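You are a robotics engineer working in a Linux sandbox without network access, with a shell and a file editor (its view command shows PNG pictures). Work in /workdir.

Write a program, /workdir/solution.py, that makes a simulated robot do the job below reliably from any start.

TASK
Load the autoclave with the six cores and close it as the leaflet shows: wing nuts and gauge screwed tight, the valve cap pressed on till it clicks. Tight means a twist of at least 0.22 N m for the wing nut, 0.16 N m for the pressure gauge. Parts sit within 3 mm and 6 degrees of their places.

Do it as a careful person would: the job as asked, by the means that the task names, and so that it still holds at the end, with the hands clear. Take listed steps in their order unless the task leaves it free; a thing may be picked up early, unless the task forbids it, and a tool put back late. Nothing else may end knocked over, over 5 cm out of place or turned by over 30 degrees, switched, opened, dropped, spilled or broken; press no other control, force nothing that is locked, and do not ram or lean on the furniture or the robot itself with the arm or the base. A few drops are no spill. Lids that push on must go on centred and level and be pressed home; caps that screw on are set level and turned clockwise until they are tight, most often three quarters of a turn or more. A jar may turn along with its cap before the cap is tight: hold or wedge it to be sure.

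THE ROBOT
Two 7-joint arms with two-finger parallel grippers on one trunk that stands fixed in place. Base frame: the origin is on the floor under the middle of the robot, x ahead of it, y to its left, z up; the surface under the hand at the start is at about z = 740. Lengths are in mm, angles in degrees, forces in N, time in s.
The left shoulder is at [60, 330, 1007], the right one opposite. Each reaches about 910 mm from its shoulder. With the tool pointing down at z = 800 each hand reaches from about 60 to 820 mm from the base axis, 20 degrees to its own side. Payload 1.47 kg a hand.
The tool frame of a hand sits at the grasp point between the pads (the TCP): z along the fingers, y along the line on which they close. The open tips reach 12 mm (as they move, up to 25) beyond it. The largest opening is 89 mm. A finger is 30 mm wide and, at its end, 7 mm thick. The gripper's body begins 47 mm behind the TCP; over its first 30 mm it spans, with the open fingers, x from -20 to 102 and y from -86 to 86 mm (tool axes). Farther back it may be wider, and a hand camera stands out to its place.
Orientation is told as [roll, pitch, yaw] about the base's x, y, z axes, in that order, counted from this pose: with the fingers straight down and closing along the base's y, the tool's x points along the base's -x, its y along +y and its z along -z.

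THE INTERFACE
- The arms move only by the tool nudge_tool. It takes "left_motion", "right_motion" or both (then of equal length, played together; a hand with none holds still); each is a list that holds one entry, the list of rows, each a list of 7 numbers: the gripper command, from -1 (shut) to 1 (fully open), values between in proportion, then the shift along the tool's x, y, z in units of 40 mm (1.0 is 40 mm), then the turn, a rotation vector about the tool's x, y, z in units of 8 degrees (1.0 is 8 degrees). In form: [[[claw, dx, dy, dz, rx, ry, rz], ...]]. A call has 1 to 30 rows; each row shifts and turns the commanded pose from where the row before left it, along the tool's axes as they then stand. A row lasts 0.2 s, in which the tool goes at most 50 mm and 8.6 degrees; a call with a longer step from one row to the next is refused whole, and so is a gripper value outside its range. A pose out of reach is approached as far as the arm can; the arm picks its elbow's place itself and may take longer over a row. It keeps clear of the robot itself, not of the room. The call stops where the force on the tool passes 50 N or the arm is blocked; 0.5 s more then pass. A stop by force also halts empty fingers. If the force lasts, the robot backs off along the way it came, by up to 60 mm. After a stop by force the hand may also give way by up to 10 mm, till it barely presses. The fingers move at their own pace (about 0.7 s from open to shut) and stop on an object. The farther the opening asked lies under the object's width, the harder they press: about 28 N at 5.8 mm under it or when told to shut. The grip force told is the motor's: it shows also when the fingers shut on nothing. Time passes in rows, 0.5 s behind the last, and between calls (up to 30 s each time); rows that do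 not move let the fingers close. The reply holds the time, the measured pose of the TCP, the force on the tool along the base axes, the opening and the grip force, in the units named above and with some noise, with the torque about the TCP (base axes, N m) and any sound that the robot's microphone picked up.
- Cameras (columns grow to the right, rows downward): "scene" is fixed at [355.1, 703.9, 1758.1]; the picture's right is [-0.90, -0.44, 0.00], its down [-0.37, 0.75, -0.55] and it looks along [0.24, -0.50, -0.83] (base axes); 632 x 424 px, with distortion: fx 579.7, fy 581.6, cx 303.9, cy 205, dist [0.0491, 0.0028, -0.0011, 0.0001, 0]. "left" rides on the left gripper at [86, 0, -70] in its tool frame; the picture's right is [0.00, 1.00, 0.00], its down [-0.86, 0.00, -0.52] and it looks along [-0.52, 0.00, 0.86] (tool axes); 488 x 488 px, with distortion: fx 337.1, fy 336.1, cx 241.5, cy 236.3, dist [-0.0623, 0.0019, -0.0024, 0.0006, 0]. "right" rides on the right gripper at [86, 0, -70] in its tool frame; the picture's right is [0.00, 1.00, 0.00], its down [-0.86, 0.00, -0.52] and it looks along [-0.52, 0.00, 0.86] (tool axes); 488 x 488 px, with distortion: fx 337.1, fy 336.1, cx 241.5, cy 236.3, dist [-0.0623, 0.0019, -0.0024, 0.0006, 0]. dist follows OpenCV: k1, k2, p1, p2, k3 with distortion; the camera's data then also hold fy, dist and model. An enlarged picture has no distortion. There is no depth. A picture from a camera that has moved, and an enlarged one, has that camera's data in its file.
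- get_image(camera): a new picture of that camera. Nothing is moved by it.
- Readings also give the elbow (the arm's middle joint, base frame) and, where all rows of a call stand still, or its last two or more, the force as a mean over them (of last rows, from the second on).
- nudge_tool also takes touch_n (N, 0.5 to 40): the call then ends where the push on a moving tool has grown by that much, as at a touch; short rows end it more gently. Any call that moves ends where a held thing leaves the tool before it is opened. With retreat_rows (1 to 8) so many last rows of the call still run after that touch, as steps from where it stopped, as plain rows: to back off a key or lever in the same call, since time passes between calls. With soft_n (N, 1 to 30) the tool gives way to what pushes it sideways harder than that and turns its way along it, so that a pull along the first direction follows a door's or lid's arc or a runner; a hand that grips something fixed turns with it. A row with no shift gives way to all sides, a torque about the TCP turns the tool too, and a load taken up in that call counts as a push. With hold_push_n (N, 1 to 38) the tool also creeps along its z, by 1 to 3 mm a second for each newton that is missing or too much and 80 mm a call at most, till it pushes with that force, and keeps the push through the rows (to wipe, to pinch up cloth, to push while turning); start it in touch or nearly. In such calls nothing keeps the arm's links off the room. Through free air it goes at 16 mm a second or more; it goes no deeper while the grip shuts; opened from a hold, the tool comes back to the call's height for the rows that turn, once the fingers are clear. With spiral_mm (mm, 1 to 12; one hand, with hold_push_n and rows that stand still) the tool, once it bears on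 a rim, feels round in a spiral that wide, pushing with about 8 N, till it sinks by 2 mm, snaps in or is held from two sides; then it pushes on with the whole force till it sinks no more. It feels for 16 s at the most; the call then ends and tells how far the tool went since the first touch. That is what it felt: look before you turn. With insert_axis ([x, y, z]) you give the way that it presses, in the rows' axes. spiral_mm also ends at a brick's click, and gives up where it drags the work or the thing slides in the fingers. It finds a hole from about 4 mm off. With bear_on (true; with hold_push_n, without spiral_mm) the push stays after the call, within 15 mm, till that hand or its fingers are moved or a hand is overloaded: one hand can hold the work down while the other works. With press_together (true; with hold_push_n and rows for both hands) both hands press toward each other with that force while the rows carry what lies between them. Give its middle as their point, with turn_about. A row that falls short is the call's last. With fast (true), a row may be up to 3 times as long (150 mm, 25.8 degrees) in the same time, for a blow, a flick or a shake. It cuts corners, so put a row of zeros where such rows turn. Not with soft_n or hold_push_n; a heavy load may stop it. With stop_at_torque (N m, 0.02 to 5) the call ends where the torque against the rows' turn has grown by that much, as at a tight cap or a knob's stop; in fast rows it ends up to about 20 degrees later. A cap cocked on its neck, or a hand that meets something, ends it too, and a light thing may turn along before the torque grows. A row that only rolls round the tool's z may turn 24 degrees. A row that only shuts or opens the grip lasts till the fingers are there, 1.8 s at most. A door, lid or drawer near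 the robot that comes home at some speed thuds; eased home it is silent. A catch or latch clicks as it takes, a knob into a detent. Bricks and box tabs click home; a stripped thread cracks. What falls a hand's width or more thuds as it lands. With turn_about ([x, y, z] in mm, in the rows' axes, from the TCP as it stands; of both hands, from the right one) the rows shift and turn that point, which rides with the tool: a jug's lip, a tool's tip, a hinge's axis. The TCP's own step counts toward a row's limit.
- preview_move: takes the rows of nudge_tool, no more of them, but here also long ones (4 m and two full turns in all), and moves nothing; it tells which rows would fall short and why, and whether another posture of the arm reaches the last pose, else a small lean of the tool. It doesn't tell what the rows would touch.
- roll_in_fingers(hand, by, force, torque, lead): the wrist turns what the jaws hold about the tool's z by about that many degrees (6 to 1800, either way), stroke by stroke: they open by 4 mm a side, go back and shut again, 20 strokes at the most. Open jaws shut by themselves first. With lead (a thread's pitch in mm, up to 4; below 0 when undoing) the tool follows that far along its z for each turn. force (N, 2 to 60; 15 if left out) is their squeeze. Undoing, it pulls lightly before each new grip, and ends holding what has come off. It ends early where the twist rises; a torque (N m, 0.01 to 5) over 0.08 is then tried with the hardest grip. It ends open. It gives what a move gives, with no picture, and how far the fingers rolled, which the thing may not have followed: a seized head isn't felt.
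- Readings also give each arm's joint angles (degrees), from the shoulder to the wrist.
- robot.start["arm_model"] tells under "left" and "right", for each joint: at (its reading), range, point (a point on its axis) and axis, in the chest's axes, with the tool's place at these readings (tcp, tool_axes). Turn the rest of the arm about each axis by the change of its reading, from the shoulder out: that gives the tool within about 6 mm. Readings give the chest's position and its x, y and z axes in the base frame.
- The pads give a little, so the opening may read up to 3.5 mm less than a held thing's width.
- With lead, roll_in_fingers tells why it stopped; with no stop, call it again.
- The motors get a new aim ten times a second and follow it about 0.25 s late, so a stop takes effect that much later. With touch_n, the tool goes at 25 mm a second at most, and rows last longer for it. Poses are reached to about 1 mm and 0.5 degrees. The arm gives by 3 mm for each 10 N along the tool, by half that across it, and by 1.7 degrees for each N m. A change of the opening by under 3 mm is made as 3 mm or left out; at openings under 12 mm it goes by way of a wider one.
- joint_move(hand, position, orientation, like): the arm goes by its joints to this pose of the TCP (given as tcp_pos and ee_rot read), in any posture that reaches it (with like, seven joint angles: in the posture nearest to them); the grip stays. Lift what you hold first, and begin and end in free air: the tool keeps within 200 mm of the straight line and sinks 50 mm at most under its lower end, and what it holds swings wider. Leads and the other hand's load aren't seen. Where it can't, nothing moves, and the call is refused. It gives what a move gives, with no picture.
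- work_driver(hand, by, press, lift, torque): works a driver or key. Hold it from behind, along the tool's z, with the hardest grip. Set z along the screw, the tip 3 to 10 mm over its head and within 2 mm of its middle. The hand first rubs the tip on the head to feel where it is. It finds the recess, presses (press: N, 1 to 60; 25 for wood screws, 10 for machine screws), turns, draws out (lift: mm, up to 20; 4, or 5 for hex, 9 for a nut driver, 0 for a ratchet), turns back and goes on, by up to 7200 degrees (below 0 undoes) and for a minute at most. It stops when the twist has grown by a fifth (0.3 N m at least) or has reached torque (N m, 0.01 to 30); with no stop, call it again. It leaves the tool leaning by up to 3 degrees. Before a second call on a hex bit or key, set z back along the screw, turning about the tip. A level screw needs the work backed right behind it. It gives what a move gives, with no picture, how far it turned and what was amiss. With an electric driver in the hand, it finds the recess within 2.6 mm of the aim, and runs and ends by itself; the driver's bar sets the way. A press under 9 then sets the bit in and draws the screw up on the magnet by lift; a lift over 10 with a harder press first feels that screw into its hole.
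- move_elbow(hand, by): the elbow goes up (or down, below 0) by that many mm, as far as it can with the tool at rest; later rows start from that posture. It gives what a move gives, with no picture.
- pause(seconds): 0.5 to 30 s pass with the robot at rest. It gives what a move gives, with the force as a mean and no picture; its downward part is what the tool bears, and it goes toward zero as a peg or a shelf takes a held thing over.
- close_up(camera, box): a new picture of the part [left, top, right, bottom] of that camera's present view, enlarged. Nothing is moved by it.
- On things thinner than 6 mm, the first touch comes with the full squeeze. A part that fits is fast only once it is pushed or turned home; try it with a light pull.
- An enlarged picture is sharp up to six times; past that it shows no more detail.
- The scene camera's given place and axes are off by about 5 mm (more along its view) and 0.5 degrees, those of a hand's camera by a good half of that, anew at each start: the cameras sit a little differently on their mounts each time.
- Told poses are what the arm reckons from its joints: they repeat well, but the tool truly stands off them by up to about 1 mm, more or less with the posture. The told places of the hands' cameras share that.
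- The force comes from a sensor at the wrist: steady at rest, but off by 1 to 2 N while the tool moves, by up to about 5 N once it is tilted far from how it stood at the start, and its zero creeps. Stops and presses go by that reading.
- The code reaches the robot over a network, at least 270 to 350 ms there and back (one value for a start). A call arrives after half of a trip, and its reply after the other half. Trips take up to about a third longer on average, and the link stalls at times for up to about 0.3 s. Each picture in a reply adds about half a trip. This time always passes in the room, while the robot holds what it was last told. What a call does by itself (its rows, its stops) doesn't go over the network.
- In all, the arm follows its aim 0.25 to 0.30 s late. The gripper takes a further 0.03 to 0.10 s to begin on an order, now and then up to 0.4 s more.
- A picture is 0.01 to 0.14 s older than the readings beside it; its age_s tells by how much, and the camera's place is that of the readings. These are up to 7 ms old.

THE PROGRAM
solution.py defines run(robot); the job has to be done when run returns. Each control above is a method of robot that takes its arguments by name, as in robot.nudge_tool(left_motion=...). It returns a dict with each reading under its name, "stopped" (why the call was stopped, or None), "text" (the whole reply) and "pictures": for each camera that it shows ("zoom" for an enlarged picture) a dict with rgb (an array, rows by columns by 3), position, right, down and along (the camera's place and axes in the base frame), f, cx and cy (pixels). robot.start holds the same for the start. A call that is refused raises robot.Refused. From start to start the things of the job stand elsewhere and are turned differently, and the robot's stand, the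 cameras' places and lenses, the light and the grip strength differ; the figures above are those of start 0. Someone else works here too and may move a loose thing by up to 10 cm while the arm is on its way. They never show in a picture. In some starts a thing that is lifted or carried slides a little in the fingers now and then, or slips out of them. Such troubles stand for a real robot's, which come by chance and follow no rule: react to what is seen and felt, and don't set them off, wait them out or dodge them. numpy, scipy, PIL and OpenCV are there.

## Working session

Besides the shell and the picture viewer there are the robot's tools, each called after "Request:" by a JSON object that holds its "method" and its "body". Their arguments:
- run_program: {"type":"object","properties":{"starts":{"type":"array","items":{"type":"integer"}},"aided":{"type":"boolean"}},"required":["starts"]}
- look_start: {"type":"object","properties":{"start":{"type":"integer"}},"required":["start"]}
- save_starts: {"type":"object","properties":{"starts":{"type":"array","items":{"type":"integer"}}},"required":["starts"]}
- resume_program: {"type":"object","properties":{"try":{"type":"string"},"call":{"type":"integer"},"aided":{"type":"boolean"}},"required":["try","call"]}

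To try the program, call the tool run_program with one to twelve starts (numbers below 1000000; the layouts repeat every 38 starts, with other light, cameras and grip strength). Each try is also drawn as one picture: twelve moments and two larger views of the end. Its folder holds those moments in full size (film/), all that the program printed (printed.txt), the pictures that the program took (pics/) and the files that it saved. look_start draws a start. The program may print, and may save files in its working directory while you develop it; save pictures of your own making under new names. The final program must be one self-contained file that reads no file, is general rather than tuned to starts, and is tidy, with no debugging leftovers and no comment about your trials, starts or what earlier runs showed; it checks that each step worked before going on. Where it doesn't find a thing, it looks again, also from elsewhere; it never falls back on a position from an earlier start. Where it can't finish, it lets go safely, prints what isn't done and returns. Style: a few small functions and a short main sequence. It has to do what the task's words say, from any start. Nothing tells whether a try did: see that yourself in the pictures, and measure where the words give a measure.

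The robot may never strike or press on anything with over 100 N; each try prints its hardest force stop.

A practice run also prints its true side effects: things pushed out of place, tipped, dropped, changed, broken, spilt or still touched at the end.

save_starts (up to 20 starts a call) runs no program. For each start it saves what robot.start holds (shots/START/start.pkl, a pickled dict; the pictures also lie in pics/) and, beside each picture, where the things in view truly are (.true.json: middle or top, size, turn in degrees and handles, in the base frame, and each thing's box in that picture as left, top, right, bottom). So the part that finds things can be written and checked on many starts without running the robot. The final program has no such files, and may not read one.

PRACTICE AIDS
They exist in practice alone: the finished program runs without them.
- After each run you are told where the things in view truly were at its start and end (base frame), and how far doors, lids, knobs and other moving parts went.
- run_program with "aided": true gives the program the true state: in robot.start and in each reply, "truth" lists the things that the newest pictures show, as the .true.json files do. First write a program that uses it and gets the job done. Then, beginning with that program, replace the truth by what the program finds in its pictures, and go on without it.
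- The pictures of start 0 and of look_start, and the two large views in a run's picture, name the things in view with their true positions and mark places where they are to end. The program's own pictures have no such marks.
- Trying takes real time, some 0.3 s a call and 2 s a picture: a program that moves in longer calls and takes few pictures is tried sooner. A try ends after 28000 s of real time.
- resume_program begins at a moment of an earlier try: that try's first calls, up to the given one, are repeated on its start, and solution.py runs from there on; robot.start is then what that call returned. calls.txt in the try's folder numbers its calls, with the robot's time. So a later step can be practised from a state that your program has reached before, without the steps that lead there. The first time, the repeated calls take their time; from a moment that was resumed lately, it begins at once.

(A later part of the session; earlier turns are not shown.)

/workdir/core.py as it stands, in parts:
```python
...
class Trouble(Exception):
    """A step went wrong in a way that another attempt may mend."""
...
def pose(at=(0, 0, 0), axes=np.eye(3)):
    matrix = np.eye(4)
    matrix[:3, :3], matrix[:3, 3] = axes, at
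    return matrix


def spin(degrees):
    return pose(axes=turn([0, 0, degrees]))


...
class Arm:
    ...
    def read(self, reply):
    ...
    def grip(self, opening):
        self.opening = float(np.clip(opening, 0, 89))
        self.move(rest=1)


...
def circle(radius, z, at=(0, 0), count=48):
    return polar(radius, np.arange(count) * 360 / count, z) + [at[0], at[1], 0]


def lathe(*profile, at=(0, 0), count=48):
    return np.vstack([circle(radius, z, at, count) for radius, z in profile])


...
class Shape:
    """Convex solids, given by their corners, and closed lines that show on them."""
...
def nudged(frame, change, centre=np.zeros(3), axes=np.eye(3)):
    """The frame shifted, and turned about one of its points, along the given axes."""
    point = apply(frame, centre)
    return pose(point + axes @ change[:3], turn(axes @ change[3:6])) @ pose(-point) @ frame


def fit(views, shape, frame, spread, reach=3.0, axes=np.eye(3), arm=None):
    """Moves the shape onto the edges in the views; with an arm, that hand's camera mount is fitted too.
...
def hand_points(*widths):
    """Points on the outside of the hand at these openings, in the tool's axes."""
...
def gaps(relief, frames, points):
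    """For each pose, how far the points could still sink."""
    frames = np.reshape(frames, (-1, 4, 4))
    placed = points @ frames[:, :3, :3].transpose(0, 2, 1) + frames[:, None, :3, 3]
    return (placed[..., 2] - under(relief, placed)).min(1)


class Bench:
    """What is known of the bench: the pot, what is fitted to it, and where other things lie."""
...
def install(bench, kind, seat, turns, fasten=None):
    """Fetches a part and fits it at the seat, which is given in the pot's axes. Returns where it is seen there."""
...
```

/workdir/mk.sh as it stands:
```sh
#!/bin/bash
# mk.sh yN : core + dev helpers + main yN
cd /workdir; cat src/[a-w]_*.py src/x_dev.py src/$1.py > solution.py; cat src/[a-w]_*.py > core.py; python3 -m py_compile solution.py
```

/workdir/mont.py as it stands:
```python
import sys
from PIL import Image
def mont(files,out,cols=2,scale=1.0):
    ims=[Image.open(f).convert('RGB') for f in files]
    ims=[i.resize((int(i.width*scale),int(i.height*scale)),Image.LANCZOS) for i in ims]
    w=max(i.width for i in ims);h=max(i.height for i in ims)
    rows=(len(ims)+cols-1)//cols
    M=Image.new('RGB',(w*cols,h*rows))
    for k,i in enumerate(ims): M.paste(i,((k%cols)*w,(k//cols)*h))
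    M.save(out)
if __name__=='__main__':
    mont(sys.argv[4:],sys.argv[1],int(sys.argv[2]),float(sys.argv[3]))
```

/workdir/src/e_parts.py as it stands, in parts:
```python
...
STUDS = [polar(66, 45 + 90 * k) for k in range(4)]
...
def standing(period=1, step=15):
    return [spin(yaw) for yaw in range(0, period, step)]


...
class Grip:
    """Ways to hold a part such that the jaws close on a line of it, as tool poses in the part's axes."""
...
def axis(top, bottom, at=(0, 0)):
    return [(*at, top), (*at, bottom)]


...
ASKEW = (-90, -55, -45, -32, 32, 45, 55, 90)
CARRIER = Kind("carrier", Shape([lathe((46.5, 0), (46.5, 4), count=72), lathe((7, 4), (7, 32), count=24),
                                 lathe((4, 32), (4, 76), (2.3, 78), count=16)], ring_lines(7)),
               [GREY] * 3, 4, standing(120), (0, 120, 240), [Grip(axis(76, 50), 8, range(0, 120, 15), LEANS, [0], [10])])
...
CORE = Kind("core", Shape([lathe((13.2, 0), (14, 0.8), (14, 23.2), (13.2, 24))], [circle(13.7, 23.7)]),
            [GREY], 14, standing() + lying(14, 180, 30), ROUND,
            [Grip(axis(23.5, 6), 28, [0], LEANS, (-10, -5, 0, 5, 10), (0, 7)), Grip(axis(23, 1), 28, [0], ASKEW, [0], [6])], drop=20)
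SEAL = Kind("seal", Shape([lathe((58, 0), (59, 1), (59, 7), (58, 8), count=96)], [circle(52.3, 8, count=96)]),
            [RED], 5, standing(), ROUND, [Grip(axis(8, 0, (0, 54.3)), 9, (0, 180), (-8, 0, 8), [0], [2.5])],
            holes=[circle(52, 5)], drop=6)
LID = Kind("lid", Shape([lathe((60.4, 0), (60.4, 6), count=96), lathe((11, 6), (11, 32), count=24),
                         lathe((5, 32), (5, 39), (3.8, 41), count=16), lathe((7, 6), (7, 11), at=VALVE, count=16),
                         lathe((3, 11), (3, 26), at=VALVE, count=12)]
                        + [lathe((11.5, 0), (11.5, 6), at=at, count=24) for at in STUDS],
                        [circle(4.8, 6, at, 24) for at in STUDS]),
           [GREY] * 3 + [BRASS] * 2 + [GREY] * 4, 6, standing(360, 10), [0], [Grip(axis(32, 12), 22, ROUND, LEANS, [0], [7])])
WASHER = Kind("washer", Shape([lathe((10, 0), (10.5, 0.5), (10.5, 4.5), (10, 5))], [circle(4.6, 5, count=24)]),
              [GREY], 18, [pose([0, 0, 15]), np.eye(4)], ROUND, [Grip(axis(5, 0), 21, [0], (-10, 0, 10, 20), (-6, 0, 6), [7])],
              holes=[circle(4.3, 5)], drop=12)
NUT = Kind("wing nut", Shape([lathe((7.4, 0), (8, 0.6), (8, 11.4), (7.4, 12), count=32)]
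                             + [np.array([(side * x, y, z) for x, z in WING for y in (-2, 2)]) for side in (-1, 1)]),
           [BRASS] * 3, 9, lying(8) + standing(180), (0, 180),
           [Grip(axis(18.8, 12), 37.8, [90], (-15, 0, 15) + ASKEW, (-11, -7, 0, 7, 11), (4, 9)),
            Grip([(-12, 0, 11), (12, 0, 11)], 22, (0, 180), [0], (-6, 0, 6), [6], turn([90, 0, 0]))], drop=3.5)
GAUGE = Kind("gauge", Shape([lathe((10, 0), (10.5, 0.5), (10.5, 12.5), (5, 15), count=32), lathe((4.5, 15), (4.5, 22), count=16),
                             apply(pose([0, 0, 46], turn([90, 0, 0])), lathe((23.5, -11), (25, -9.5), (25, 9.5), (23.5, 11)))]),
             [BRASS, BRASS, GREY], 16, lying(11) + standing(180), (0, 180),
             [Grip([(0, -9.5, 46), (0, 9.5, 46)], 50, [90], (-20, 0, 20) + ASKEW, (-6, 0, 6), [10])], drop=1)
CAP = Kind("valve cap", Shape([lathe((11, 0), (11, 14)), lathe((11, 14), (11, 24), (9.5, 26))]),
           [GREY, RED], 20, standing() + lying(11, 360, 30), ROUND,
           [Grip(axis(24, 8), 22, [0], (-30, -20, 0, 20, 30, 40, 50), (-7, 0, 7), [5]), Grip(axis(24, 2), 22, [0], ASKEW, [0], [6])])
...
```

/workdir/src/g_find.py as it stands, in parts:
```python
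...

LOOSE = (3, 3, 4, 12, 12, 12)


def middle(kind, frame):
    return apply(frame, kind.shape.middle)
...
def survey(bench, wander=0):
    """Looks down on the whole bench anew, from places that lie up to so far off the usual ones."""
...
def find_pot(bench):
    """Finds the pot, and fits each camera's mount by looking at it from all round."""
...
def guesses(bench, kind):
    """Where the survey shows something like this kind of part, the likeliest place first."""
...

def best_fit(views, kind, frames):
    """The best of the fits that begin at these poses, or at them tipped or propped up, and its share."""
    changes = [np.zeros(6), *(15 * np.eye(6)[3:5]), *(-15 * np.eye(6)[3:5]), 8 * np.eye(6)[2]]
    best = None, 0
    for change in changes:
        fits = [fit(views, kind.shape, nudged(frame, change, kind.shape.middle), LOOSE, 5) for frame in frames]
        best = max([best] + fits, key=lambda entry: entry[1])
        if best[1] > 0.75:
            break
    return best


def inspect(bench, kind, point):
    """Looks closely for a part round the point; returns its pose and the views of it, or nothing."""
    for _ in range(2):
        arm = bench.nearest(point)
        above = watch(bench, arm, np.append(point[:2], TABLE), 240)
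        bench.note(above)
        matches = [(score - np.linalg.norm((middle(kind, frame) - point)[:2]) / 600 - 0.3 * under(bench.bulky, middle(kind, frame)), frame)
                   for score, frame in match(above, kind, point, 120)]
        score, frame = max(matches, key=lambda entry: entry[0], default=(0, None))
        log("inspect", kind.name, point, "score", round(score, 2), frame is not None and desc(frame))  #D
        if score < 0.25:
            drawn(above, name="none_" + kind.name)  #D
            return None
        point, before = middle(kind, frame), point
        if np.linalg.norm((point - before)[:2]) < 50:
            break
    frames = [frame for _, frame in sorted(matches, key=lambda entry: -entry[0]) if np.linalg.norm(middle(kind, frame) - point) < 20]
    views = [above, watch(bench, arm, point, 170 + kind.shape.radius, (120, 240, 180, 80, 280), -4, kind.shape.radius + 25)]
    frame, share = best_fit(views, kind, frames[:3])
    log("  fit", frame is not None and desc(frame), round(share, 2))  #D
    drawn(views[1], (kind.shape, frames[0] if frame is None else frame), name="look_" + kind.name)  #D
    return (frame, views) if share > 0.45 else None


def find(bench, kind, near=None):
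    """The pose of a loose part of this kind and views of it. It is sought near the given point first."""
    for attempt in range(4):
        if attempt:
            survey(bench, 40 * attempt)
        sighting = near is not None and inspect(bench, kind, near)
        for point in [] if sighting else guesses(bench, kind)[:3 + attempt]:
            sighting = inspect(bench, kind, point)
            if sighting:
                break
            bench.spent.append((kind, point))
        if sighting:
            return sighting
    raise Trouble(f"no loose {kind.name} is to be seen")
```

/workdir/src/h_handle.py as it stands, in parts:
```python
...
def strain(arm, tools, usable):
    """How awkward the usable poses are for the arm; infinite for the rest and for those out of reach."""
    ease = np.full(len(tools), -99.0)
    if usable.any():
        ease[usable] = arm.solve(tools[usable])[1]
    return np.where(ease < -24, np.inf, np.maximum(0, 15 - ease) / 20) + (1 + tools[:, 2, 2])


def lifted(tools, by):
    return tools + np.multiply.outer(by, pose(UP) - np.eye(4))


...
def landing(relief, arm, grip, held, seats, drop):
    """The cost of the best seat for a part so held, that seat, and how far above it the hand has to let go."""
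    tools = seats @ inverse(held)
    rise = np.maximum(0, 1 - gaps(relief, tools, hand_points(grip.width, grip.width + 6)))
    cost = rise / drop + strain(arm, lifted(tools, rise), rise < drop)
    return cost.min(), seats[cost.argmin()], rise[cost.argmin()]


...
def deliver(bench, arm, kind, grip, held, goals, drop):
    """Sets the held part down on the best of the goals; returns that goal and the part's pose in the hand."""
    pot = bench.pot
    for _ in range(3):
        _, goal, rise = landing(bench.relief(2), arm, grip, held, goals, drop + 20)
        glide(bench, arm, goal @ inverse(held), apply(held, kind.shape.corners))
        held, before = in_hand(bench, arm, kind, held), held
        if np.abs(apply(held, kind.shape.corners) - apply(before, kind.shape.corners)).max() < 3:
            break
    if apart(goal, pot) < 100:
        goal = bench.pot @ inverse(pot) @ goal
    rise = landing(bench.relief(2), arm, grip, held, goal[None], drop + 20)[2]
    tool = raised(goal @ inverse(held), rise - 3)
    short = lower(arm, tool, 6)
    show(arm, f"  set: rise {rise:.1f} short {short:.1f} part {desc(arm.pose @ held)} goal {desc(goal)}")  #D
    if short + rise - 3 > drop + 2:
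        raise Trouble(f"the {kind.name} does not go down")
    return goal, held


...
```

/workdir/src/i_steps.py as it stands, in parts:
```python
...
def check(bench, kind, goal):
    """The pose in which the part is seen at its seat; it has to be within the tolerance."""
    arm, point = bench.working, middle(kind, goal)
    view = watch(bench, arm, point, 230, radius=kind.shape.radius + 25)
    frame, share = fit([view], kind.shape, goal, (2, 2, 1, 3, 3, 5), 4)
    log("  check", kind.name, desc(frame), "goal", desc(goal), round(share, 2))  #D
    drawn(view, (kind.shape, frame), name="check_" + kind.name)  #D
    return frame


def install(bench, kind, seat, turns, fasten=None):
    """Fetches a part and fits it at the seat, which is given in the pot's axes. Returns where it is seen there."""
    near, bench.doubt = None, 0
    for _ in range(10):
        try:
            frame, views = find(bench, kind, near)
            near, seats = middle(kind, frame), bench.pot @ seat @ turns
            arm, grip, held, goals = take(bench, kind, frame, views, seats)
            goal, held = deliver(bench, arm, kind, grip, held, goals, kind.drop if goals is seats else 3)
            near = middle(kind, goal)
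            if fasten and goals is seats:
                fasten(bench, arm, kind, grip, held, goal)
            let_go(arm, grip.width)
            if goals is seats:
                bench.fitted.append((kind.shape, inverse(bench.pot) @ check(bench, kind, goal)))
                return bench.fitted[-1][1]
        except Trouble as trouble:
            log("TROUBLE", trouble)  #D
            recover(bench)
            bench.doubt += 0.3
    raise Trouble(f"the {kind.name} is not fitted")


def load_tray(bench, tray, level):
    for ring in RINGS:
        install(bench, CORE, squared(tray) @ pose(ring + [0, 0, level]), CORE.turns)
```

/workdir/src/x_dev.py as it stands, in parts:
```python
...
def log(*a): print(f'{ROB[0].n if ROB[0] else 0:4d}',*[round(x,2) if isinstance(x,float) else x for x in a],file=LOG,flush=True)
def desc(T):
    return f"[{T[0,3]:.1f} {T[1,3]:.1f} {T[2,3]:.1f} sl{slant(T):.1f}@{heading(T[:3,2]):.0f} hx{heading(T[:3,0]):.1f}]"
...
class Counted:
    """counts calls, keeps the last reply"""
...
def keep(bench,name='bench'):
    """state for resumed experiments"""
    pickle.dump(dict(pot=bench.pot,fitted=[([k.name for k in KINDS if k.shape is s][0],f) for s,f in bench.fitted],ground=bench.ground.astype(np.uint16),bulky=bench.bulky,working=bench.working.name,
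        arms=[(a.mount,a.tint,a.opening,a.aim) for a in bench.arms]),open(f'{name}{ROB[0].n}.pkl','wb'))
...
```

```bash
cd /workdir && python3 - <<'EOF'
p='src/h_handle.py';s=open(p).read()
s=s.replace('''    rise = np.maximum(0, 1 - gaps(relief, tools, hand_points(grip.width, grip.width + 6)))
    cost = rise / drop + strain(arm, lifted(tools, rise), rise < drop)''','''    rise = np.maximum(-3, 1 - gaps(relief, tools, hand_points(grip.width, grip.width + 6)))
    cost = (rise + 3) / (drop + 3) + strain(arm, lifted(tools, rise), rise < drop)''')
s=s.replace("rise - 3)\n    short","rise)\n    short").replace("if short + rise - 3 > drop + 2:","if short + rise > drop + 2:")
open(p,'w').write(s)
p='src/e_parts.py';s=open(p).read()
s=s.replace("(-10, -5, 0, 5, 10), (0, 7)), Grip(axis(23, 1), 28, [0], ASKEW, [0], [6])], drop=20)","(-10, -5, 0, 5, 10), (0, 4, 8)), Grip(axis(23, 1), 28, [0], ASKEW, [0], [6])], drop=24)")
open(p,'w').write(s)
p='src/i_steps.py';s=open(p).read()
s=s.replace("pose(ring + [0, 0, level]), CORE.turns)","pose(ring + [0, 0, level]), np.array(standing(360, 5)))")
open(p,'w').write(s)
EOF
./mk.sh y1
```

```text
(no output)
```

Request:
{"method": "run_program", "body": {"starts": [0]}}

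```text
start 0: the program crashed; ended at 1805 s after 1249 calls; force stops 0; side effects: none; picture: runs/020_start0/film.png
truly, at the start (base frame, mm): lower carrier middle [702.0, 234.0, 779.0], turned 91.0 degrees; core shelf middle [563.0, 230.0, 754.0], turned -80.0 degrees; concrete core middle [428.0, 194.0, 752.0], turned -5.0 degrees; concrete core middle [394.0, 127.0, 752.0], turned 60.0 degrees; concrete core middle [764.0, 63.0, 752.0], turned -125.0 degrees; concrete core middle [496.0, 324.0, 752.0], turned 135.0 degrees; concrete core middle [356.0, 270.0, 752.0], turned 90.0 degrees; concrete core middle [487.0, 398.0, 752.0], turned -171.0 degrees; red seal middle [672.0, 415.0, 744.0], turned -92.0 degrees; autoclave lid middle [734.0, -139.0, 760.0], turned 88.0 degrees; thick washer middle [435.0, -113.0, 757.0], turned -98.0 degrees; thick washer middle [428.0, -163.0, 757.0], turned -98.0 degrees; thick washer middle [421.0, -212.0, 757.0], turned -98.0 degrees; thick washer middle [413.0, -262.0, 757.0], turned -98.0 degrees; wing nut middle [382.0, 57.0, 748.0], turned 174.0 degrees; wing nut middle [426.0, -48.0, 748.0], turned 67.0 degrees
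truly, at the end (base frame, mm): lower carrier middle [548.0, 61.0, 799.0], turned 89.0 degrees; core shelf middle [548.0, 61.0, 808.0], turned 30.0 degrees; concrete core middle [574.0, 58.0, 778.0], turned -17.0 degrees; concrete core middle [532.0, 81.0, 779.0], turned 168.0 degrees; concrete core middle [764.0, 63.0, 752.0], turned -125.0 degrees; concrete core middle [496.0, 324.0, 752.0], turned 135.0 degrees; concrete core middle [356.0, 270.0, 752.0], turned 90.0 degrees; concrete core middle [532.0, 38.0, 778.0], turned 45.0 degrees; red seal middle [672.0, 415.0, 744.0], turned -92.0 degrees; autoclave lid middle [734.0, -139.0, 760.0], turned 88.0 degrees; thick washer middle [435.0, -113.0, 757.0], turned -98.0 degrees; thick washer middle [428.0, -163.0, 757.0], turned -98.0 degrees; thick washer middle [421.0, -212.0, 757.0], turned -98.0 degrees; thick washer middle [413.0, -262.0, 757.0], turned -98.0 degrees; wing nut middle [382.0, 57.0, 748.0], turned 174.0 degrees; wing nut middle [426.0, -48.0, 748.0], turned 67.0 degrees
Traceback (most recent call last):
  File "solution.py", line 1037, in run
    shelf=install(bench,SHELF,pose([*carrier[:2,3],-48]),SHELF.turns)
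  File "solution.py", line 985, in install
    raise Trouble(f"the {kind.name} is not fitted")
<run_path>.Trouble: the shelf is not fitted
```

```bash
cd /workdir; head -75 runs/020_start0/log.txt | cut -c1-250
```

```text
  32 pot 0.79 [547.4 59.4 839.9 sl0.1@-111 hx0.7]
  50 calibrated right [547.9 59.7 839.9 sl0.1@-62 hx0.1] 0.85 [3.0 0.9 5.1 sl0.5@-113 hx0.2]
  69 calibrated left [547.3 59.4 839.9 sl0.2@-26 hx0.1] 0.85 [-0.3 0.5 -2.7 sl0.2@-95 hx0.1]
  72 inspect carrier [700.12 233.09 779.  ] score 0.95 [700.1 233.1 740.0 sl0.0@0 hx0.0]
  75   fit [700.7 233.7 740.3 sl1.8@106 hx2.3] 0.52
  75 plan carrier left cost 0.24 of 48 direct tool [700.7 233.7 817.7 sl180.0@0 hx-57.7] in part [0.0 0.0 77.4 sl180.0@0 hx-180.0]
  78   hover [700.0 233.5 740.3 sl1.6@107 hx2.2] 0.05
  78 TROUBLE the carrier has moved
  83 inspect carrier [700.39 234.86 779.31] score 0.83 [690.4 166.9 740.0 sl0.0@0 hx0.0]
  86 inspect carrier [690.39 166.86 779.  ] score 0.95 [688.4 166.9 740.0 sl0.0@0 hx0.0]
  89   fit [689.3 167.4 740.5 sl1.8@101 hx4.0] 0.52
  89 plan carrier left cost 0.25 of 58 direct tool [689.3 167.4 817.9 sl180.0@0 hx109.0] in part [0.0 0.0 77.4 sl180.0@0 hx-135.0]
  92   hover [690.1 166.7 740.3 sl0.3@1 hx4.3] 0.48
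  95   down left [690.2 166.5 818.5 sl179.8@-134 hx109.1] err [-0.36  1.02  0.8 ] w 20.4 F [-0.1  0.1  0. ] T [-0.02 -0.02  0.01] clock: 145.9
  96   shut left [690.2 166.5 818.6 sl179.9@-116 hx109.1] err [-0.36  1.02  0.9 ] w 7.6 F [ 0.02  0.07 -0.09] T [ 0.   -0.01  0.  ] clock: 147.1
 101   in hand [-0.9 0.1 78.3 sl179.9@-135 hx-134.9] -> [2.8 -0.7 78.3 sl179.1@177 hx-137.4] 0.44
 102   pot [547.4 59.0 840.2 sl0.2@-35 hx0.2] 0.78
 106   in hand [2.8 -0.7 78.3 sl179.1@177 hx-137.4] -> [0.8 -0.0 78.2 sl179.2@176 hx-136.8] 0.43
 107   pot [548.0 59.7 839.9 sl0.2@-14 hx0.2] 0.79
 110   set: rise -3.0 short 3.5 part [548.0 60.5 760.4 sl0.1@-11 hx-120.0] goal [547.7 59.7 759.9 sl0.2@-14 hx-119.8] left [548.0 60.8 838.6 sl179.2@-77 hx103.2] err [0.13 0.83 0.  ] w 7.6 F [-0.3  0.7 -2.1] T [-0.08  0.    0.  ] clock: 177.6 stopped
 117   check carrier [547.3 60.9 760.6 sl1.2@-88 hx-120.3] goal [547.7 59.7 759.9 sl0.2@-14 hx-119.8] 0.44
 120 inspect core [485.88 396.47 752.  ] score 0.93 [484.9 397.5 740.0 sl0.0@0 hx0.0]
 123   fit [485.2 397.8 739.8 sl1.9@-66 hx2.1] 0.84
 123 plan core left cost 1.46 of 108 direct tool [473.9 390.7 772.8 sl170.0@32 hx32.1] in part [13.4 0.0 33.0 sl170.0@-180 hx-180.0]
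 126   hover [485.5 397.3 740.1 sl0.8@-87 hx1.7] 0.7
 129   down left [475.1 391.2 771.9 sl169.8@31 hx31.8] err [ 1.04  0.77 -1.27] w 39.7 F [ 0.4  0.7 -0.2] T [-0.1   0.04  0.  ] clock: 214.4
 130   shut left [475.1 391.2 771.9 sl169.8@31 hx31.8] err [ 1.04  0.77 -1.27] w 27.9 F [ 0.3   0.44 -0.26] T [-0.07  0.05  0.01] clock: 215.6
 134   in hand [6.3 -0.0 33.4 sl169.8@1 hx179.7] -> [7.4 0.3 33.8 sl168.4@-0 hx179.7] 0.8
 135   pot [547.6 59.8 839.8 sl0.2@-21 hx0.1] 0.83
 138   set: rise 23.7 short 0.1 part [532.9 36.9 788.3 sl0.3@104 hx64.7] goal [532.5 36.5 764.4 sl0.2@-21 hx64.6] left [539.2 49.5 819.8 sl168.2@-115 hx-115.7] err [0.26 0.53 0.11] w 27.9 F [ 0.4  0.7 -0.4] T [-0.11  0.06  0.  ] clock: 230.6
 145   check core [531.8 36.7 765.7 sl0.6@-43 hx64.9] goal [532.5 36.5 764.4 sl0.2@-21 hx64.6] 0.61
 148 inspect core [428.37 193.2  752.  ] score 0.92 [426.4 193.2 740.0 sl0.0@0 hx0.0]
 151   fit [427.1 193.6 740.3 sl1.8@-86 hx0.4] 0.86
 151 plan core left cost 1.45 of 188 direct tool [415.5 186.8 773.4 sl170.0@30 hx30.4] in part [13.4 0.0 33.0 sl170.0@180 hx-180.0]
 154   hover [427.2 192.9 740.5 sl0.6@-67 hx0.4] 0.69
 157   down left [416.6 187.3 773.0 sl169.9@29 hx30.4] err [ 0.93  0.87 -0.56] w 39.9 F [ 0.3  0.1 -0.4] T [-0.02  0.03  0.01] clock: 264.8
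 158   shut left [416.4 187.3 772.8 sl169.9@29 hx30.4] err [ 0.73  0.87 -0.76] w 27.5 F [ 0.03  0.15 -0.24] T [-0.05  0.    0.01] clock: 266.0
 162   in hand [6.5 0.3 33.9 sl169.9@1 hx179.9] -> [6.3 1.0 35.0 sl172.2@7 hx-178.3] 0.75
 163   pot [547.3 59.0 840.1 sl0.2@-20 hx0.2] 0.75
 166   set: rise 22.7 short -0.5 part [574.9 60.4 786.8 sl0.1@56 hx-175.5] goal [575.0 60.1 764.6 sl0.2@-20 hx-175.3] left [563.8 60.8 820.6 sl172.2@-1 hx6.3] err [-0.24  0.39 -0.54] w 27.5 F [ 0.   0.3 -0.4] T [-0.05  0.    0.01] clock: 278.6
 173   check core [573.9 60.4 765.4 sl0.9@-124 hx-175.5] goal [575.0 60.1 764.6 sl0.2@-20 hx-175.3] 0.58
 176 inspect core [392.37 127.2  752.  ] score 0.93 [393.4 126.2 740.0 sl0.0@0 hx0.0]
 179   fit [393.1 126.7 740.0 sl1.7@-97 hx-0.1] 0.86
 179 plan core right cost 1.45 of 188 direct tool [381.5 120.0 773.0 sl170.0@30 hx29.9] in part [13.4 0.0 33.0 sl170.0@-180 hx-180.0]
 184   hover [393.8 126.5 740.1 sl0.7@-119 hx-0.1] 0.7
 187   down right [382.3 120.0 771.9 sl170.2@29 hx29.7] err [ 0.15 -0.1  -1.28] w 39.7 F [-1.1  0.1  0.5] T [-0.03 -0.13 -0.02] clock: 316.7
 188   shut right [382.3 120.0 771.9 sl170.2@29 hx29.7] err [ 0.15 -0.1  -1.28] w 27.5 F [-1.15  0.28  0.44] T [-0.04 -0.14 -0.02] clock: 318.1
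 192   in hand [7.7 -0.3 33.5 sl170.2@1 hx179.8] -> [6.8 -0.2 35.6 sl168.7@1 hx-178.8] 0.79
 193   pot [548.4 59.4 839.9 sl0.2@-9 hx0.2] 0.87
 196   set: rise 21.8 short -1.7 part [532.9 84.5 784.8 sl0.4@6 hx-65.6] goal [533.5 85.4 764.6 sl0.2@-9 hx-65.3] right [539.2 72.3 818.3 sl168.6@117 hx115.5] err [-0.54 -0.81 -1.7 ] w 27.5 F [-0.3  0.3  0.2] T [-0.04 -0.04  0.  ] clock: 331.5
 203   check core [532.8 87.3 764.5 sl1.1@90 hx-65.5] goal [533.5 85.4 764.6 sl0.2@-9 hx-65.3] 0.12
 208 inspect shelf [562.12 229.09 754.  ] score 0.94 [562.1 229.1 740.0 sl0.0@0 hx0.0]
 211   fit [561.9 229.2 739.8 sl0.6@129 hx10.0] 0.75
 211 plan shelf left cost 0.3 of 76 direct tool [561.9 229.2 778.4 sl180.0@0 hx-50.0] in part [0.0 0.0 38.6 sl180.0@0 hx180.0]
 214   hover [561.8 229.8 739.8 sl1.2@99 hx9.1] 0.69
 217   down left [562.0 230.3 778.7 sl179.7@85 hx-50.2] err [0.15 0.27 0.34] w 26.9 F [ 0.3  0.4 -0.2] T [-0.06  0.04  0.02] clock: 367.9
 218   shut left [562.0 230.3 778.8 sl179.7@85 hx-50.2] err [0.15 0.27 0.44] w 15.1 F [ 0.34  0.34 -0.24] T [-0.03  0.04  0.  ] clock: 369.1
 222   in hand [0.2 0.4 39.0 sl179.7@-135 hx179.8] -> [1.3 0.9 37.9 sl178.9@174 hx172.2] 0.68
 223   pot [547.4 59.2 840.2 sl0.2@-14 hx0.2] 0.86
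 226   in hand [1.3 0.9 37.9 sl178.9@174 hx172.2] -> [-0.3 0.7 38.3 sl179.2@-179 hx172.1] 0.71
 227   pot [547.9 59.4 840.1 sl0.2@-11 hx0.1] 0.76
 230   set: rise 33.9 short -1.1 part [547.0 60.7 825.0 sl0.5@-22 hx-120.0] goal [547.2 60.6 792.1 sl0.2@-11 hx-119.9] left [547.2 61.7 863.3 sl179.0@-157 hx52.1] err [-0.07  0.06 -1.06] w 14.7 F [ 0.5 -0.2 -3.1] T [-0.02  0.03  0.01] clock: 387.4
 230 TROUBLE the shelf does not go down
 235 inspect shelf [561.82 229.33 753.83] score 0 False
 271 inspect shelf [561.82 229.33 753.83] score 0 False
 307 inspect shelf [561.82 229.33 753.83] score 0 False
 343 inspect shelf [561.82 229.33 753.83] score 0 False
 343 TROUBLE no loose shelf is to be seen
 348 inspect shelf [561.82 229.33 753.83] score 0 False
 384 inspect shelf [561.82 229.33 753.83] score 0 False
 420 inspect shelf [561.82 229.33 753.83] score 0 False
 456 inspect shelf [561.82 229.33 753.83] score 0 False
 456 TROUBLE no loose shelf is to be seen
 461 inspect shelf [561.82 229.33 753.83] score 0 False
 497 inspect shelf [561.82 229.33 753.83] score 0 False
```

```bash
cd /workdir/runs/020_start0 && ls | head -40 && rm -f ../../v/a.png && python3 ../../mont.py ../../v/a.png 3 0.68 0089_look* 0101_hand* 0117_check* 0145_check* 0173_check* 0203_check*
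```

```text
0075_look_carrier.jpg
0078_hover_carrier.jpg
0089_look_carrier.jpg
0092_hover_carrier.jpg
0101_hand_carrier.jpg
0106_hand_carrier.jpg
0117_check_carrier.jpg
0123_look_core.jpg
0126_hover_core.jpg
0134_hand_core.jpg
0145_check_core.jpg
0151_look_core.jpg
0154_hover_core.jpg
0162_hand_core.jpg
0173_check_core.jpg
0179_look_core.jpg
0184_hover_core.jpg
0192_hand_core.jpg
0203_check_core.jpg
0211_look_shelf.jpg
0214_hover_shelf.jpg
0222_hand_shelf.jpg
0226_hand_shelf.jpg
0235_none_shelf.jpg
0271_none_shelf.jpg
0307_none_shelf.jpg
0343_none_shelf.jpg
0348_none_shelf.jpg
0384_none_shelf.jpg
0420_none_shelf.jpg
0456_none_shelf.jpg
0461_none_shelf.jpg
0497_none_shelf.jpg
0533_none_shelf.jpg
0569_none_shelf.jpg
0574_none_shelf.jpg
0610_none_shelf.jpg
0646_none_shelf.jpg
0682_none_shelf.jpg
0687_none_shelf.jpg
```

View /workdir/v/a.png

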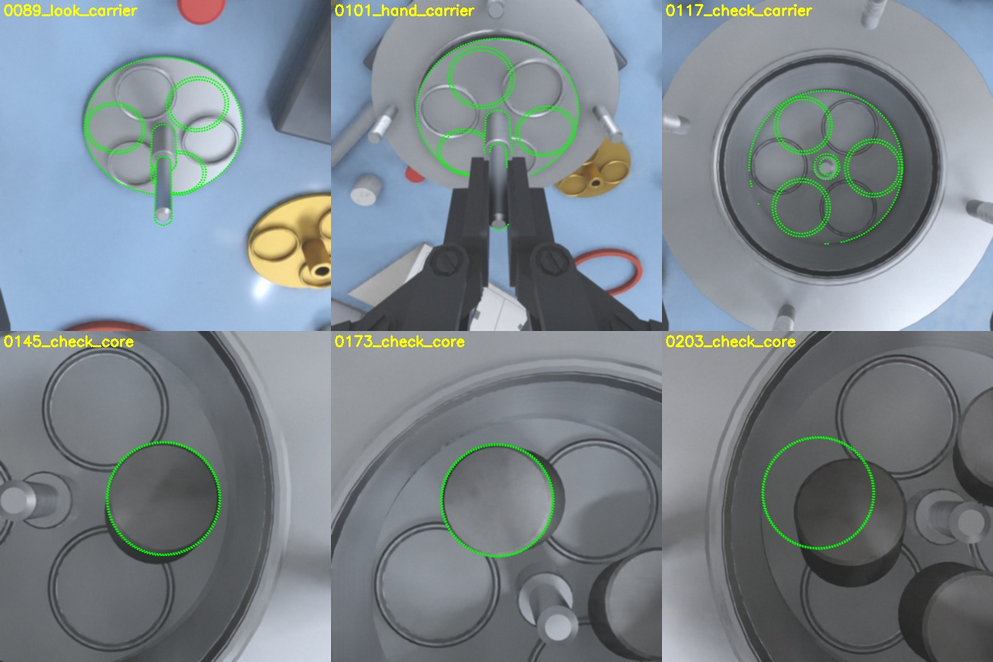

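```bash
cd /workdir && python3 - <<'EOF'
p='src/g_find.py';s=open(p).read()
old=s[s.index("def best_fit"):s.index("def inspect")]
new='''def best_fit(views, kind, frames):
    """The best of the fits that begin at these poses or, if none is good, at them tipped or propped up."""
    fits = sorted([fit(views, kind.shape, frame, LOOSE, 5) for frame in frames], key=lambda entry: -entry[1])
    if fits[0][1] < 0.75:
        changes = [*(15 * np.eye(6)[3:5]), *(-15 * np.eye(6)[3:5]), 8 * np.eye(6)[2]]
        fits += [fit(views, kind.shape, nudged(frame, change, kind.shape.middle), LOOSE, 5)
                 for frame in frames[:2] + [fits[0][0]] for change in changes]
    return max(fits, key=lambda entry: entry[1])


'''
s=s.replace(old,new).replace("best_fit(views, kind, frames[:3])","best_fit(views, kind, frames[:8])")
s=s.replace('''log("  fit", frame is not None and desc(frame), round(share, 2))''','''log("  fit", desc(frame), round(share, 2))''').replace("(kind.shape, frames[0] if frame is None else frame)","(kind.shape, frame)")
open(p,'w').write(s)
p='src/h_handle.py';s=open(p).read()
s=s.replace("hand_points(grip.width, grip.width + 6)","hand_points(grip.width + 6)")
open(p,'w').write(s)
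p='src/i_steps.py';s=open(p).read()
s=s.replace('''            bench.doubt += 0.3
''','''            bench.doubt += 0.3
            if bench.doubt > 0.7: raise  #D
''')
open(p,'w').write(s)
p='src/g_find.py';s=open(p).read()
s=s.replace('''    raise Trouble(f"no loose''','''        if attempt: 1 / 0  #D
    raise Trouble(f"no loose''')
open(p,'w').write(s)
EOF
./mk.sh y1
```

```text
(no output)
```

Request:
{"method": "run_program", "body": {"starts": [0]}}

```text
start 0: the program crashed; ended at 734 s after 415 calls; force stops 0; side effects: none; picture: runs/021_start0/film.png
truly, at the start (base frame, mm): lower carrier middle [702.0, 234.0, 779.0], turned 91.0 degrees; core shelf middle [563.0, 230.0, 754.0], turned -80.0 degrees; concrete core middle [428.0, 194.0, 752.0], turned -5.0 degrees; concrete core middle [394.0, 127.0, 752.0], turned 60.0 degrees; concrete core middle [764.0, 63.0, 752.0], turned -125.0 degrees; concrete core middle [496.0, 324.0, 752.0], turned 135.0 degrees; concrete core middle [356.0, 270.0, 752.0], turned 90.0 degrees; concrete core middle [487.0, 398.0, 752.0], turned -171.0 degrees; red seal middle [672.0, 415.0, 744.0], turned -92.0 degrees; autoclave lid middle [734.0, -139.0, 760.0], turned 88.0 degrees; thick washer middle [435.0, -113.0, 757.0], turned -98.0 degrees; thick washer middle [428.0, -163.0, 757.0], turned -98.0 degrees; thick washer middle [421.0, -212.0, 757.0], turned -98.0 degrees; thick washer middle [413.0, -262.0, 757.0], turned -98.0 degrees; wing nut middle [382.0, 57.0, 748.0], turned 174.0 degrees; wing nut middle [426.0, -48.0, 748.0], turned 67.0 degrees
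truly, at the end (base frame, mm): lower carrier middle [549.0, 60.0, 799.0], turned 152.0 degrees; core shelf middle [549.0, 60.0, 808.0], turned -88.0 degrees; concrete core middle [534.0, 83.0, 776.0], turned 92.0 degrees; concrete core middle [576.0, 60.0, 776.0], turned 31.0 degrees; concrete core middle [536.0, 35.0, 810.0], turned -176.0 degrees; concrete core middle [533.0, 84.0, 810.0], turned 29.0 degrees; concrete core middle [578.0, 60.0, 810.0], turned 62.0 degrees; concrete core middle [536.0, 35.0, 776.0], turned 46.0 degrees; red seal middle [547.0, 59.0, 844.0], turned -30.0 degrees; autoclave lid middle [548.0, 59.0, 868.0], turned -90.0 degrees; thick washer middle [453.0, -148.0, 757.0], turned -100.0 degrees; thick washer middle [453.0, -196.0, 757.0], turned -96.0 degrees; thick washer middle [436.0, -241.0, 757.0], turned -125.0 degrees; thick washer middle [434.0, -295.0, 757.0], turned -98.0 degrees; wing nut middle [382.0, 57.0, 748.0], turned 174.0 degrees; wing nut middle [426.0, -48.0, 748.0], turned 67.0 degrees
Traceback (most recent call last):
  File "solution.py", line 1041, in run
    for stud in STUDS: install(bench,WASHER,pose(stud+[0,0,14]),WASHER.turns)
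                       ~~~~~~~^^^^^^^^^^^^^^^^^^^^^^^^^^^^^^^^^^^^^^^^^^^^^^^
  File "solution.py", line 971, in install
    arm, grip, held, goals = take(bench, kind, frame, views, seats)
                             ~~~~^^^^^^^^^^^^^^^^^^^^^^^^^^^^^^^^^^
  File "solution.py", line 889, in take
    raise Trouble(f"the jaws have missed the {kind.name}")
<run_path>.Trouble: the jaws have missed the washer
```

```bash
cd /workdir && grep -E "check|TROUBLE|!!|set:" runs/021_start0/log.txt | cut -c1-170; tail -32 runs/021_start0/log.txt | cut -c1-220; cd runs/021_start0; rm -f ../../v/a.png;  python3 ../../mont.py ../../v/a.png 3 0.68 $(ls *washer.jpg | head -6)
```

```text
  90   set: rise -3.0 short 2.3 part [547.2 59.9 759.8 sl0.4@-47 hx119.8] goal [547.3 59.0 760.4 sl0.2@-30 hx119.9] left [549.5 59.1 837.2 sl178.9@142 hx-59.7] err [0.05 
  97   check carrier [547.8 58.9 759.9 sl1.2@-155 hx121.5] goal [547.3 59.0 760.4 sl0.2@-30 hx119.9] 0.83
 120   set: rise 20.3 short -0.8 part [531.6 83.3 783.1 sl0.3@55 hx-62.9] goal [533.6 83.7 763.7 sl0.2@-17 hx-63.2] right [539.5 68.7 818.2 sl168.9@114 hx117.2] err [-1.8
 127   check core [534.1 83.0 764.9 sl0.7@-47 hx-61.6] goal [533.6 83.7 763.7 sl0.2@-17 hx-63.2] 0.56
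 150   set: rise 21.8 short -0.7 part [533.9 34.7 784.6 sl0.2@-40 hx66.9] goal [534.0 34.5 763.6 sl0.2@-27 hx66.6] left [541.0 48.8 817.2 sl168.6@-114 hx-113.4] err [-0.1
 157   check core [534.5 34.1 764.6 sl0.4@-34 hx66.5] goal [534.0 34.5 763.6 sl0.2@-27 hx66.6] 0.54
 178   set: rise 26.5 short -1.1 part [576.8 59.6 789.1 sl0.2@6 hx176.4] goal [576.3 59.6 763.7 sl0.2@-25 hx176.6] left [564.7 62.6 822.7 sl172.5@-6 hx-3.9] err [ 0.55  0
 185   check core [576.1 58.6 765.7 sl1.2@-116 hx177.4] goal [576.3 59.6 763.7 sl0.2@-25 hx176.6] 0.49
 210   set: rise -3.0 short 5.6 part [548.4 58.8 794.9 sl0.2@21 hx119.9] goal [547.6 59.0 792.3 sl0.2@-32 hx120.0] left [549.3 60.1 832.5 sl179.6@146 hx-67.6] err [ 0.82 
 217   check shelf [547.7 59.4 790.1 sl0.2@-119 hx119.3] goal [547.6 59.0 792.3 sl0.2@-32 hx120.0] 0.89
 238   set: rise 12.6 short -0.6 part [533.9 84.1 805.3 sl0.4@-55 hx109.2] goal [533.9 84.1 793.2 sl0.3@-39 hx109.2] left [539.6 73.1 834.0 sl167.8@112 hx-69.3] err [-0.0
 245   check core [532.8 83.4 793.1 sl0.6@-120 hx108.7] goal [533.9 84.1 793.2 sl0.3@-39 hx109.2] 0.47
 266   set: rise 1.1 short 4.9 part [533.8 35.0 798.6 sl0.4@-65 hx69.2] goal [533.2 35.2 792.7 sl0.3@-41 hx69.2] left [539.3 47.4 825.4 sl169.0@-113 hx-110.8] err [ 0.61 
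 273   check core [534.3 35.0 792.9 sl0.5@-0 hx69.0] goal [533.2 35.2 792.7 sl0.3@-41 hx69.2] 0.48
 297   set: rise 1.7 short 3.0 part [576.2 60.8 797.8 sl0.6@-83 hx-175.3] goal [576.6 59.6 793.1 sl0.3@-30 hx-175.5] right [567.1 60.6 831.8 sl177.5@-175 hx2.7] err [-0.4
 304   check core [576.7 59.9 793.1 sl0.2@9 hx-173.6] goal [576.6 59.6 793.1 sl0.3@-30 hx-175.5] 0.47
 326   set: rise 5.4 short -0.2 part [547.8 59.5 845.4 sl0.5@-72 hx-89.9] goal [548.5 59.7 840.3 sl0.3@-30 hx-90.0] left [601.4 60.2 868.5 sl179.2@173 hx90.4] err [-0.65 
 333   check seal [546.3 59.4 840.5 sl2.9@74 hx-90.2] goal [548.5 59.7 840.3 sl0.3@-30 hx-90.0] 0.65
 355   set: rise -3.0 short 2.8 part [548.4 60.2 847.9 sl0.1@56 hx-90.1] goal [548.2 60.1 848.1 sl0.3@-31 hx-90.1] right [548.2 60.8 887.3 sl179.6@-26 hx-59.6] err [0.12 
 362   check lid [548.6 59.7 847.1 sl0.6@165 hx-90.2] goal [548.2 60.1 848.1 sl0.3@-31 hx-90.1] 0.87
 377 TROUBLE the jaws have missed the washer
 393 TROUBLE the jaws have missed the washer
 413 TROUBLE the jaws have missed the washer
 337 inspect lid [ 734.61 -138.74  760.5 ] score 0.89 [734.6 -138.7 740.0 sl0.0@0 hx90.0]
 340   fit [733.8 -138.8 739.3 sl0.1@-154 hx88.7] 0.81
 340 plan lid right cost 0.3 of 98 direct tool [733.8 -138.8 778.9 sl180.0@0 hx118.7] in part [0.0 0.0 39.5 sl180.0@0 hx30.0]
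 343   hover [734.1 -139.9 739.0 sl0.3@2 hx88.6] 0.77
 346   down right [733.9 -140.1 779.0 sl179.9@-151 hx118.8] err [-0.34 -0.2   0.43] w 33.6 F [-0.5 -0.6  0.2] T [ 0.09 -0.07  0.01] clock: 597.0
 347   shut right [734.0 -140.0 779.2 sl179.9@164 hx118.9] err [-0.24 -0.1   0.63] w 21.6 F [-0.16 -0.41  0.46] T [0.04 0.01 0.05] clock: 598.2
 351   in hand [-0.1 0.3 40.2 sl179.9@-45 hx30.2] -> [0.4 0.2 39.4 sl179.6@-52 hx30.5] 0.7
 352   pot [548.2 60.1 840.1 sl0.3@-31 hx-0.1] 0.87
 355   set: rise -3.0 short 2.8 part [548.4 60.2 847.9 sl0.1@56 hx-90.1] goal [548.2 60.1 848.1 sl0.3@-31 hx-90.1] right [548.2 60.8 887.3 sl179.6@-26 hx-59.6] err [0.12 0.32 0.  ] w 21.6 F [-0.9 -0.6 -5.1] T [ 0.05 -0.0
 362   check lid [548.6 59.7 847.1 sl0.6@165 hx-90.2] goal [548.2 60.1 848.1 sl0.3@-31 hx-90.1] 0.87
 365 inspect washer [ 418.88 -212.99  742.5 ] score 0.88 [420.9 -212.0 740.0 sl0.0@0 hx0.0]
 368   fit [420.6 -212.8 757.4 sl13.7@136 hx2.2] 0.58
 368 plan washer left cost 0.42 of 24 direct tool [412.1 -212.6 778.8 sl166.3@-44 hx31.7] in part [5.9 0.5 22.3 sl180.0@-24 hx-180.0]
 373   hover [421.4 -212.9 757.3 sl13.5@134 hx0.8] 0.58
 376   down left [412.0 -212.4 779.8 sl166.1@-45 hx31.5] err [-0.92  0.3   1.1 ] w 32.3 F [ 0.4  0.4 -0.7] T [-0.09  0.03  0.01] clock: 655.7
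 377   shut left [412.3 -213.2 779.3 sl166.2@-45 hx31.5] err [-0.62 -0.5   0.6 ] w 0.0 F [0.28 0.57 0.13] T [-0.12  0.01  0.  ] clock: 657.2
 377 TROUBLE the jaws have missed the washer
 383 inspect washer [ 420.17 -212.41  759.79] score 0.79 [437.2 -177.4 740.0 sl0.0@0 hx0.0]
 386   fit [437.0 -178.6 756.6 sl13.4@157 hx-6.8] 0.6
 386 plan washer right cost 0.37 of 24 direct tool [432.7 -176.7 779.1 sl166.6@-23 hx82.4] in part [0.2 0.6 22.9 sl180.0@-31 hx180.0]
 389   hover [437.5 -178.6 756.6 sl13.3@156 hx-7.0] 0.46
 392   down right [433.7 -177.0 779.4 sl166.6@-24 hx82.5] err [ 0.49 -0.24  0.4 ] w 32.8 F [-0.6 -0.3  0.6] T [ 0.03 -0.07  0.02] clock: 688.5
 393   shut right [435.8 -175.6 783.6 sl166.0@-23 hx82.4] err [2.59 1.16 4.6 ] w 6.7 F [-0.67 -0.41  6.26] T [-0.02 -0.29  0.04] clock: 690.2
 393 TROUBLE the jaws have missed the washer
 398 inspect washer [ 436.42 -178.32  759.05] score 0.74 [440.4 -128.3 740.0 sl0.0@0 hx0.0]
 401 inspect washer [ 440.42 -128.32  742.5 ] score 0.85 [440.4 -128.3 740.0 sl0.0@0 hx0.0]
 404   fit [441.4 -128.9 757.5 sl21.9@158 hx0.7] 0.6
 404 plan washer left cost 0.46 of 24 direct tool [437.3 -125.4 779.9 sl165.1@-45 hx14.0] in part [-4.0 0.7 22.7 sl170.0@-0 hx-180.0]
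 409   hover [441.3 -129.2 757.4 sl21.9@159 hx1.2] 0.45
 412   down left [437.5 -126.1 780.0 sl165.2@-45 hx14.1] err [ 0.3  -0.38  0.15] w 32.8 F [ 0.5  0.3 -0.1] T [-0.06  0.06  0.02] clock: 729.9
 413   shut left [437.4 -125.9 780.0 sl165.2@-45 hx14.0] err [ 0.2  -0.18  0.15] w 0.0 F [0.27 0.59 0.42] T [-0.08  0.04  0.02] clock: 731.1
 413 TROUBLE the jaws have missed the washer
```

View /workdir/v/a.png

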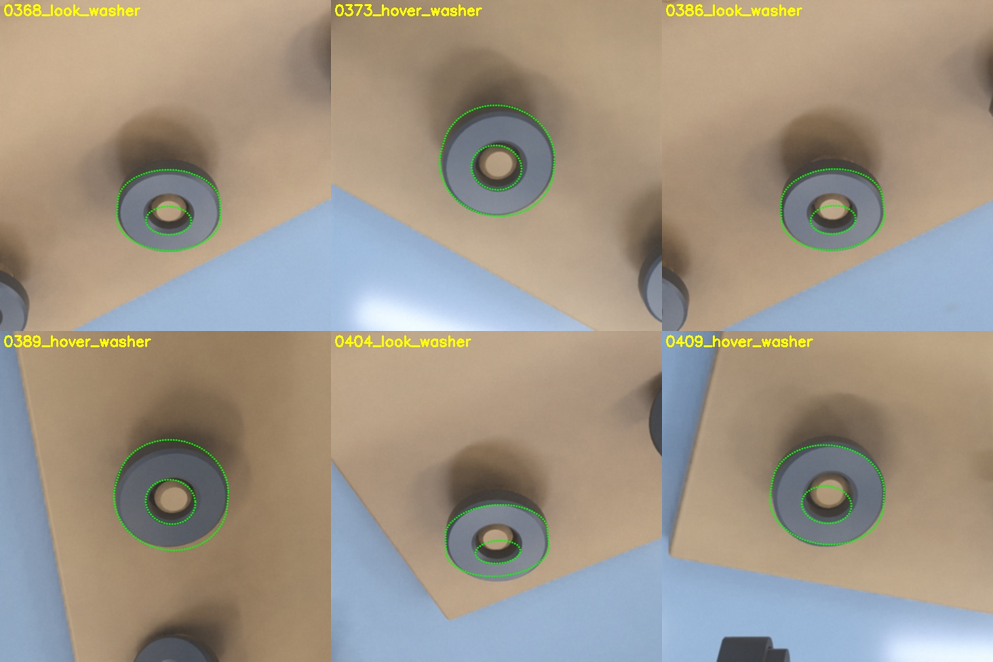

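```bash
cd /workdir && python3 - <<'EOF'
p='src/g_find.py';s=open(p).read()
old=s[s.index("def best_fit"):s.index("def inspect")]
new='''def best_fit(views, kind, frames):
    """The best fit from these resting poses, unless a clearly better one has the part tipped or propped up."""
    frame, share = max((fit(views, kind.shape, frame, (3, 3, 3, 0.3, 0.3, 12), 5) for frame in frames), key=lambda entry: entry[1])
    if share > 0.78:
        return frame, share
    changes = [np.zeros(6), *(15 * np.eye(6)[3:5]), *(-15 * np.eye(6)[3:5]), 8 * np.eye(6)[2]]
    fits = [fit(views, kind.shape, nudged(start, change, kind.shape.middle), (3, 3, 4, 12, 12, 12), 5)
            for start in frames[:2] + [frame] for change in changes]
    log("    level", desc(frame), share, "loose", [round(float(x[1]), 2) for x in fits])  #D
    return max([(frame, share)] + [entry for entry in fits if entry[1] > share + 0.1], key=lambda entry: entry[1])


'''
s=s.replace(old,new).replace("LOOSE = (3, 3, 4, 12, 12, 12)\n\n\n","")
open(p,'w').write(s)
p='src/e_parts.py';s=open(p).read()
s=s.replace("Shape([lathe((10, 0), (10.5, 0.5), (10.5, 4.5), (10, 5))], [circle(4.6, 5, count=24)])","Shape([lathe((9.7, 0), (10.5, 0.8), (10.5, 4.2), (9.7, 5))], [circle(4.9, 5, count=24), circle(9.7, 5)])")
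s=s.replace("lathe((7, 4), (7, 32), count=24),\n                                 lathe((4, 32),","lathe((7, 4), (7, 34), count=24),\n                                 lathe((4, 34),")
open(p,'w').write(s)
EOF
cat > src/y2.py <<'EOF'


def run(robot):
    robot=Counted(robot);bench=Bench(robot)
    find_pot(bench)
    install(bench,SEAL,pose(),SEAL.turns)
    install(bench,LID,pose([0,0,8])@spin(-90),LID.turns)
    for stud in STUDS: install(bench,WASHER,pose(stud+[0,0,14]),WASHER.turns)
    survey(bench)
    keep(bench);pickle.dump([(v.arm.name,v.told,v.focal,v.centre,v.rgb.astype(np.uint8),v.blockers[0][1]) for v in bench.views],open('views.pkl','wb'))
    for k in (NUT,GAUGE,CAP): log(k.name,guesses(bench,k))
EOF
./mk.sh y2
```

```text
(no output)
```

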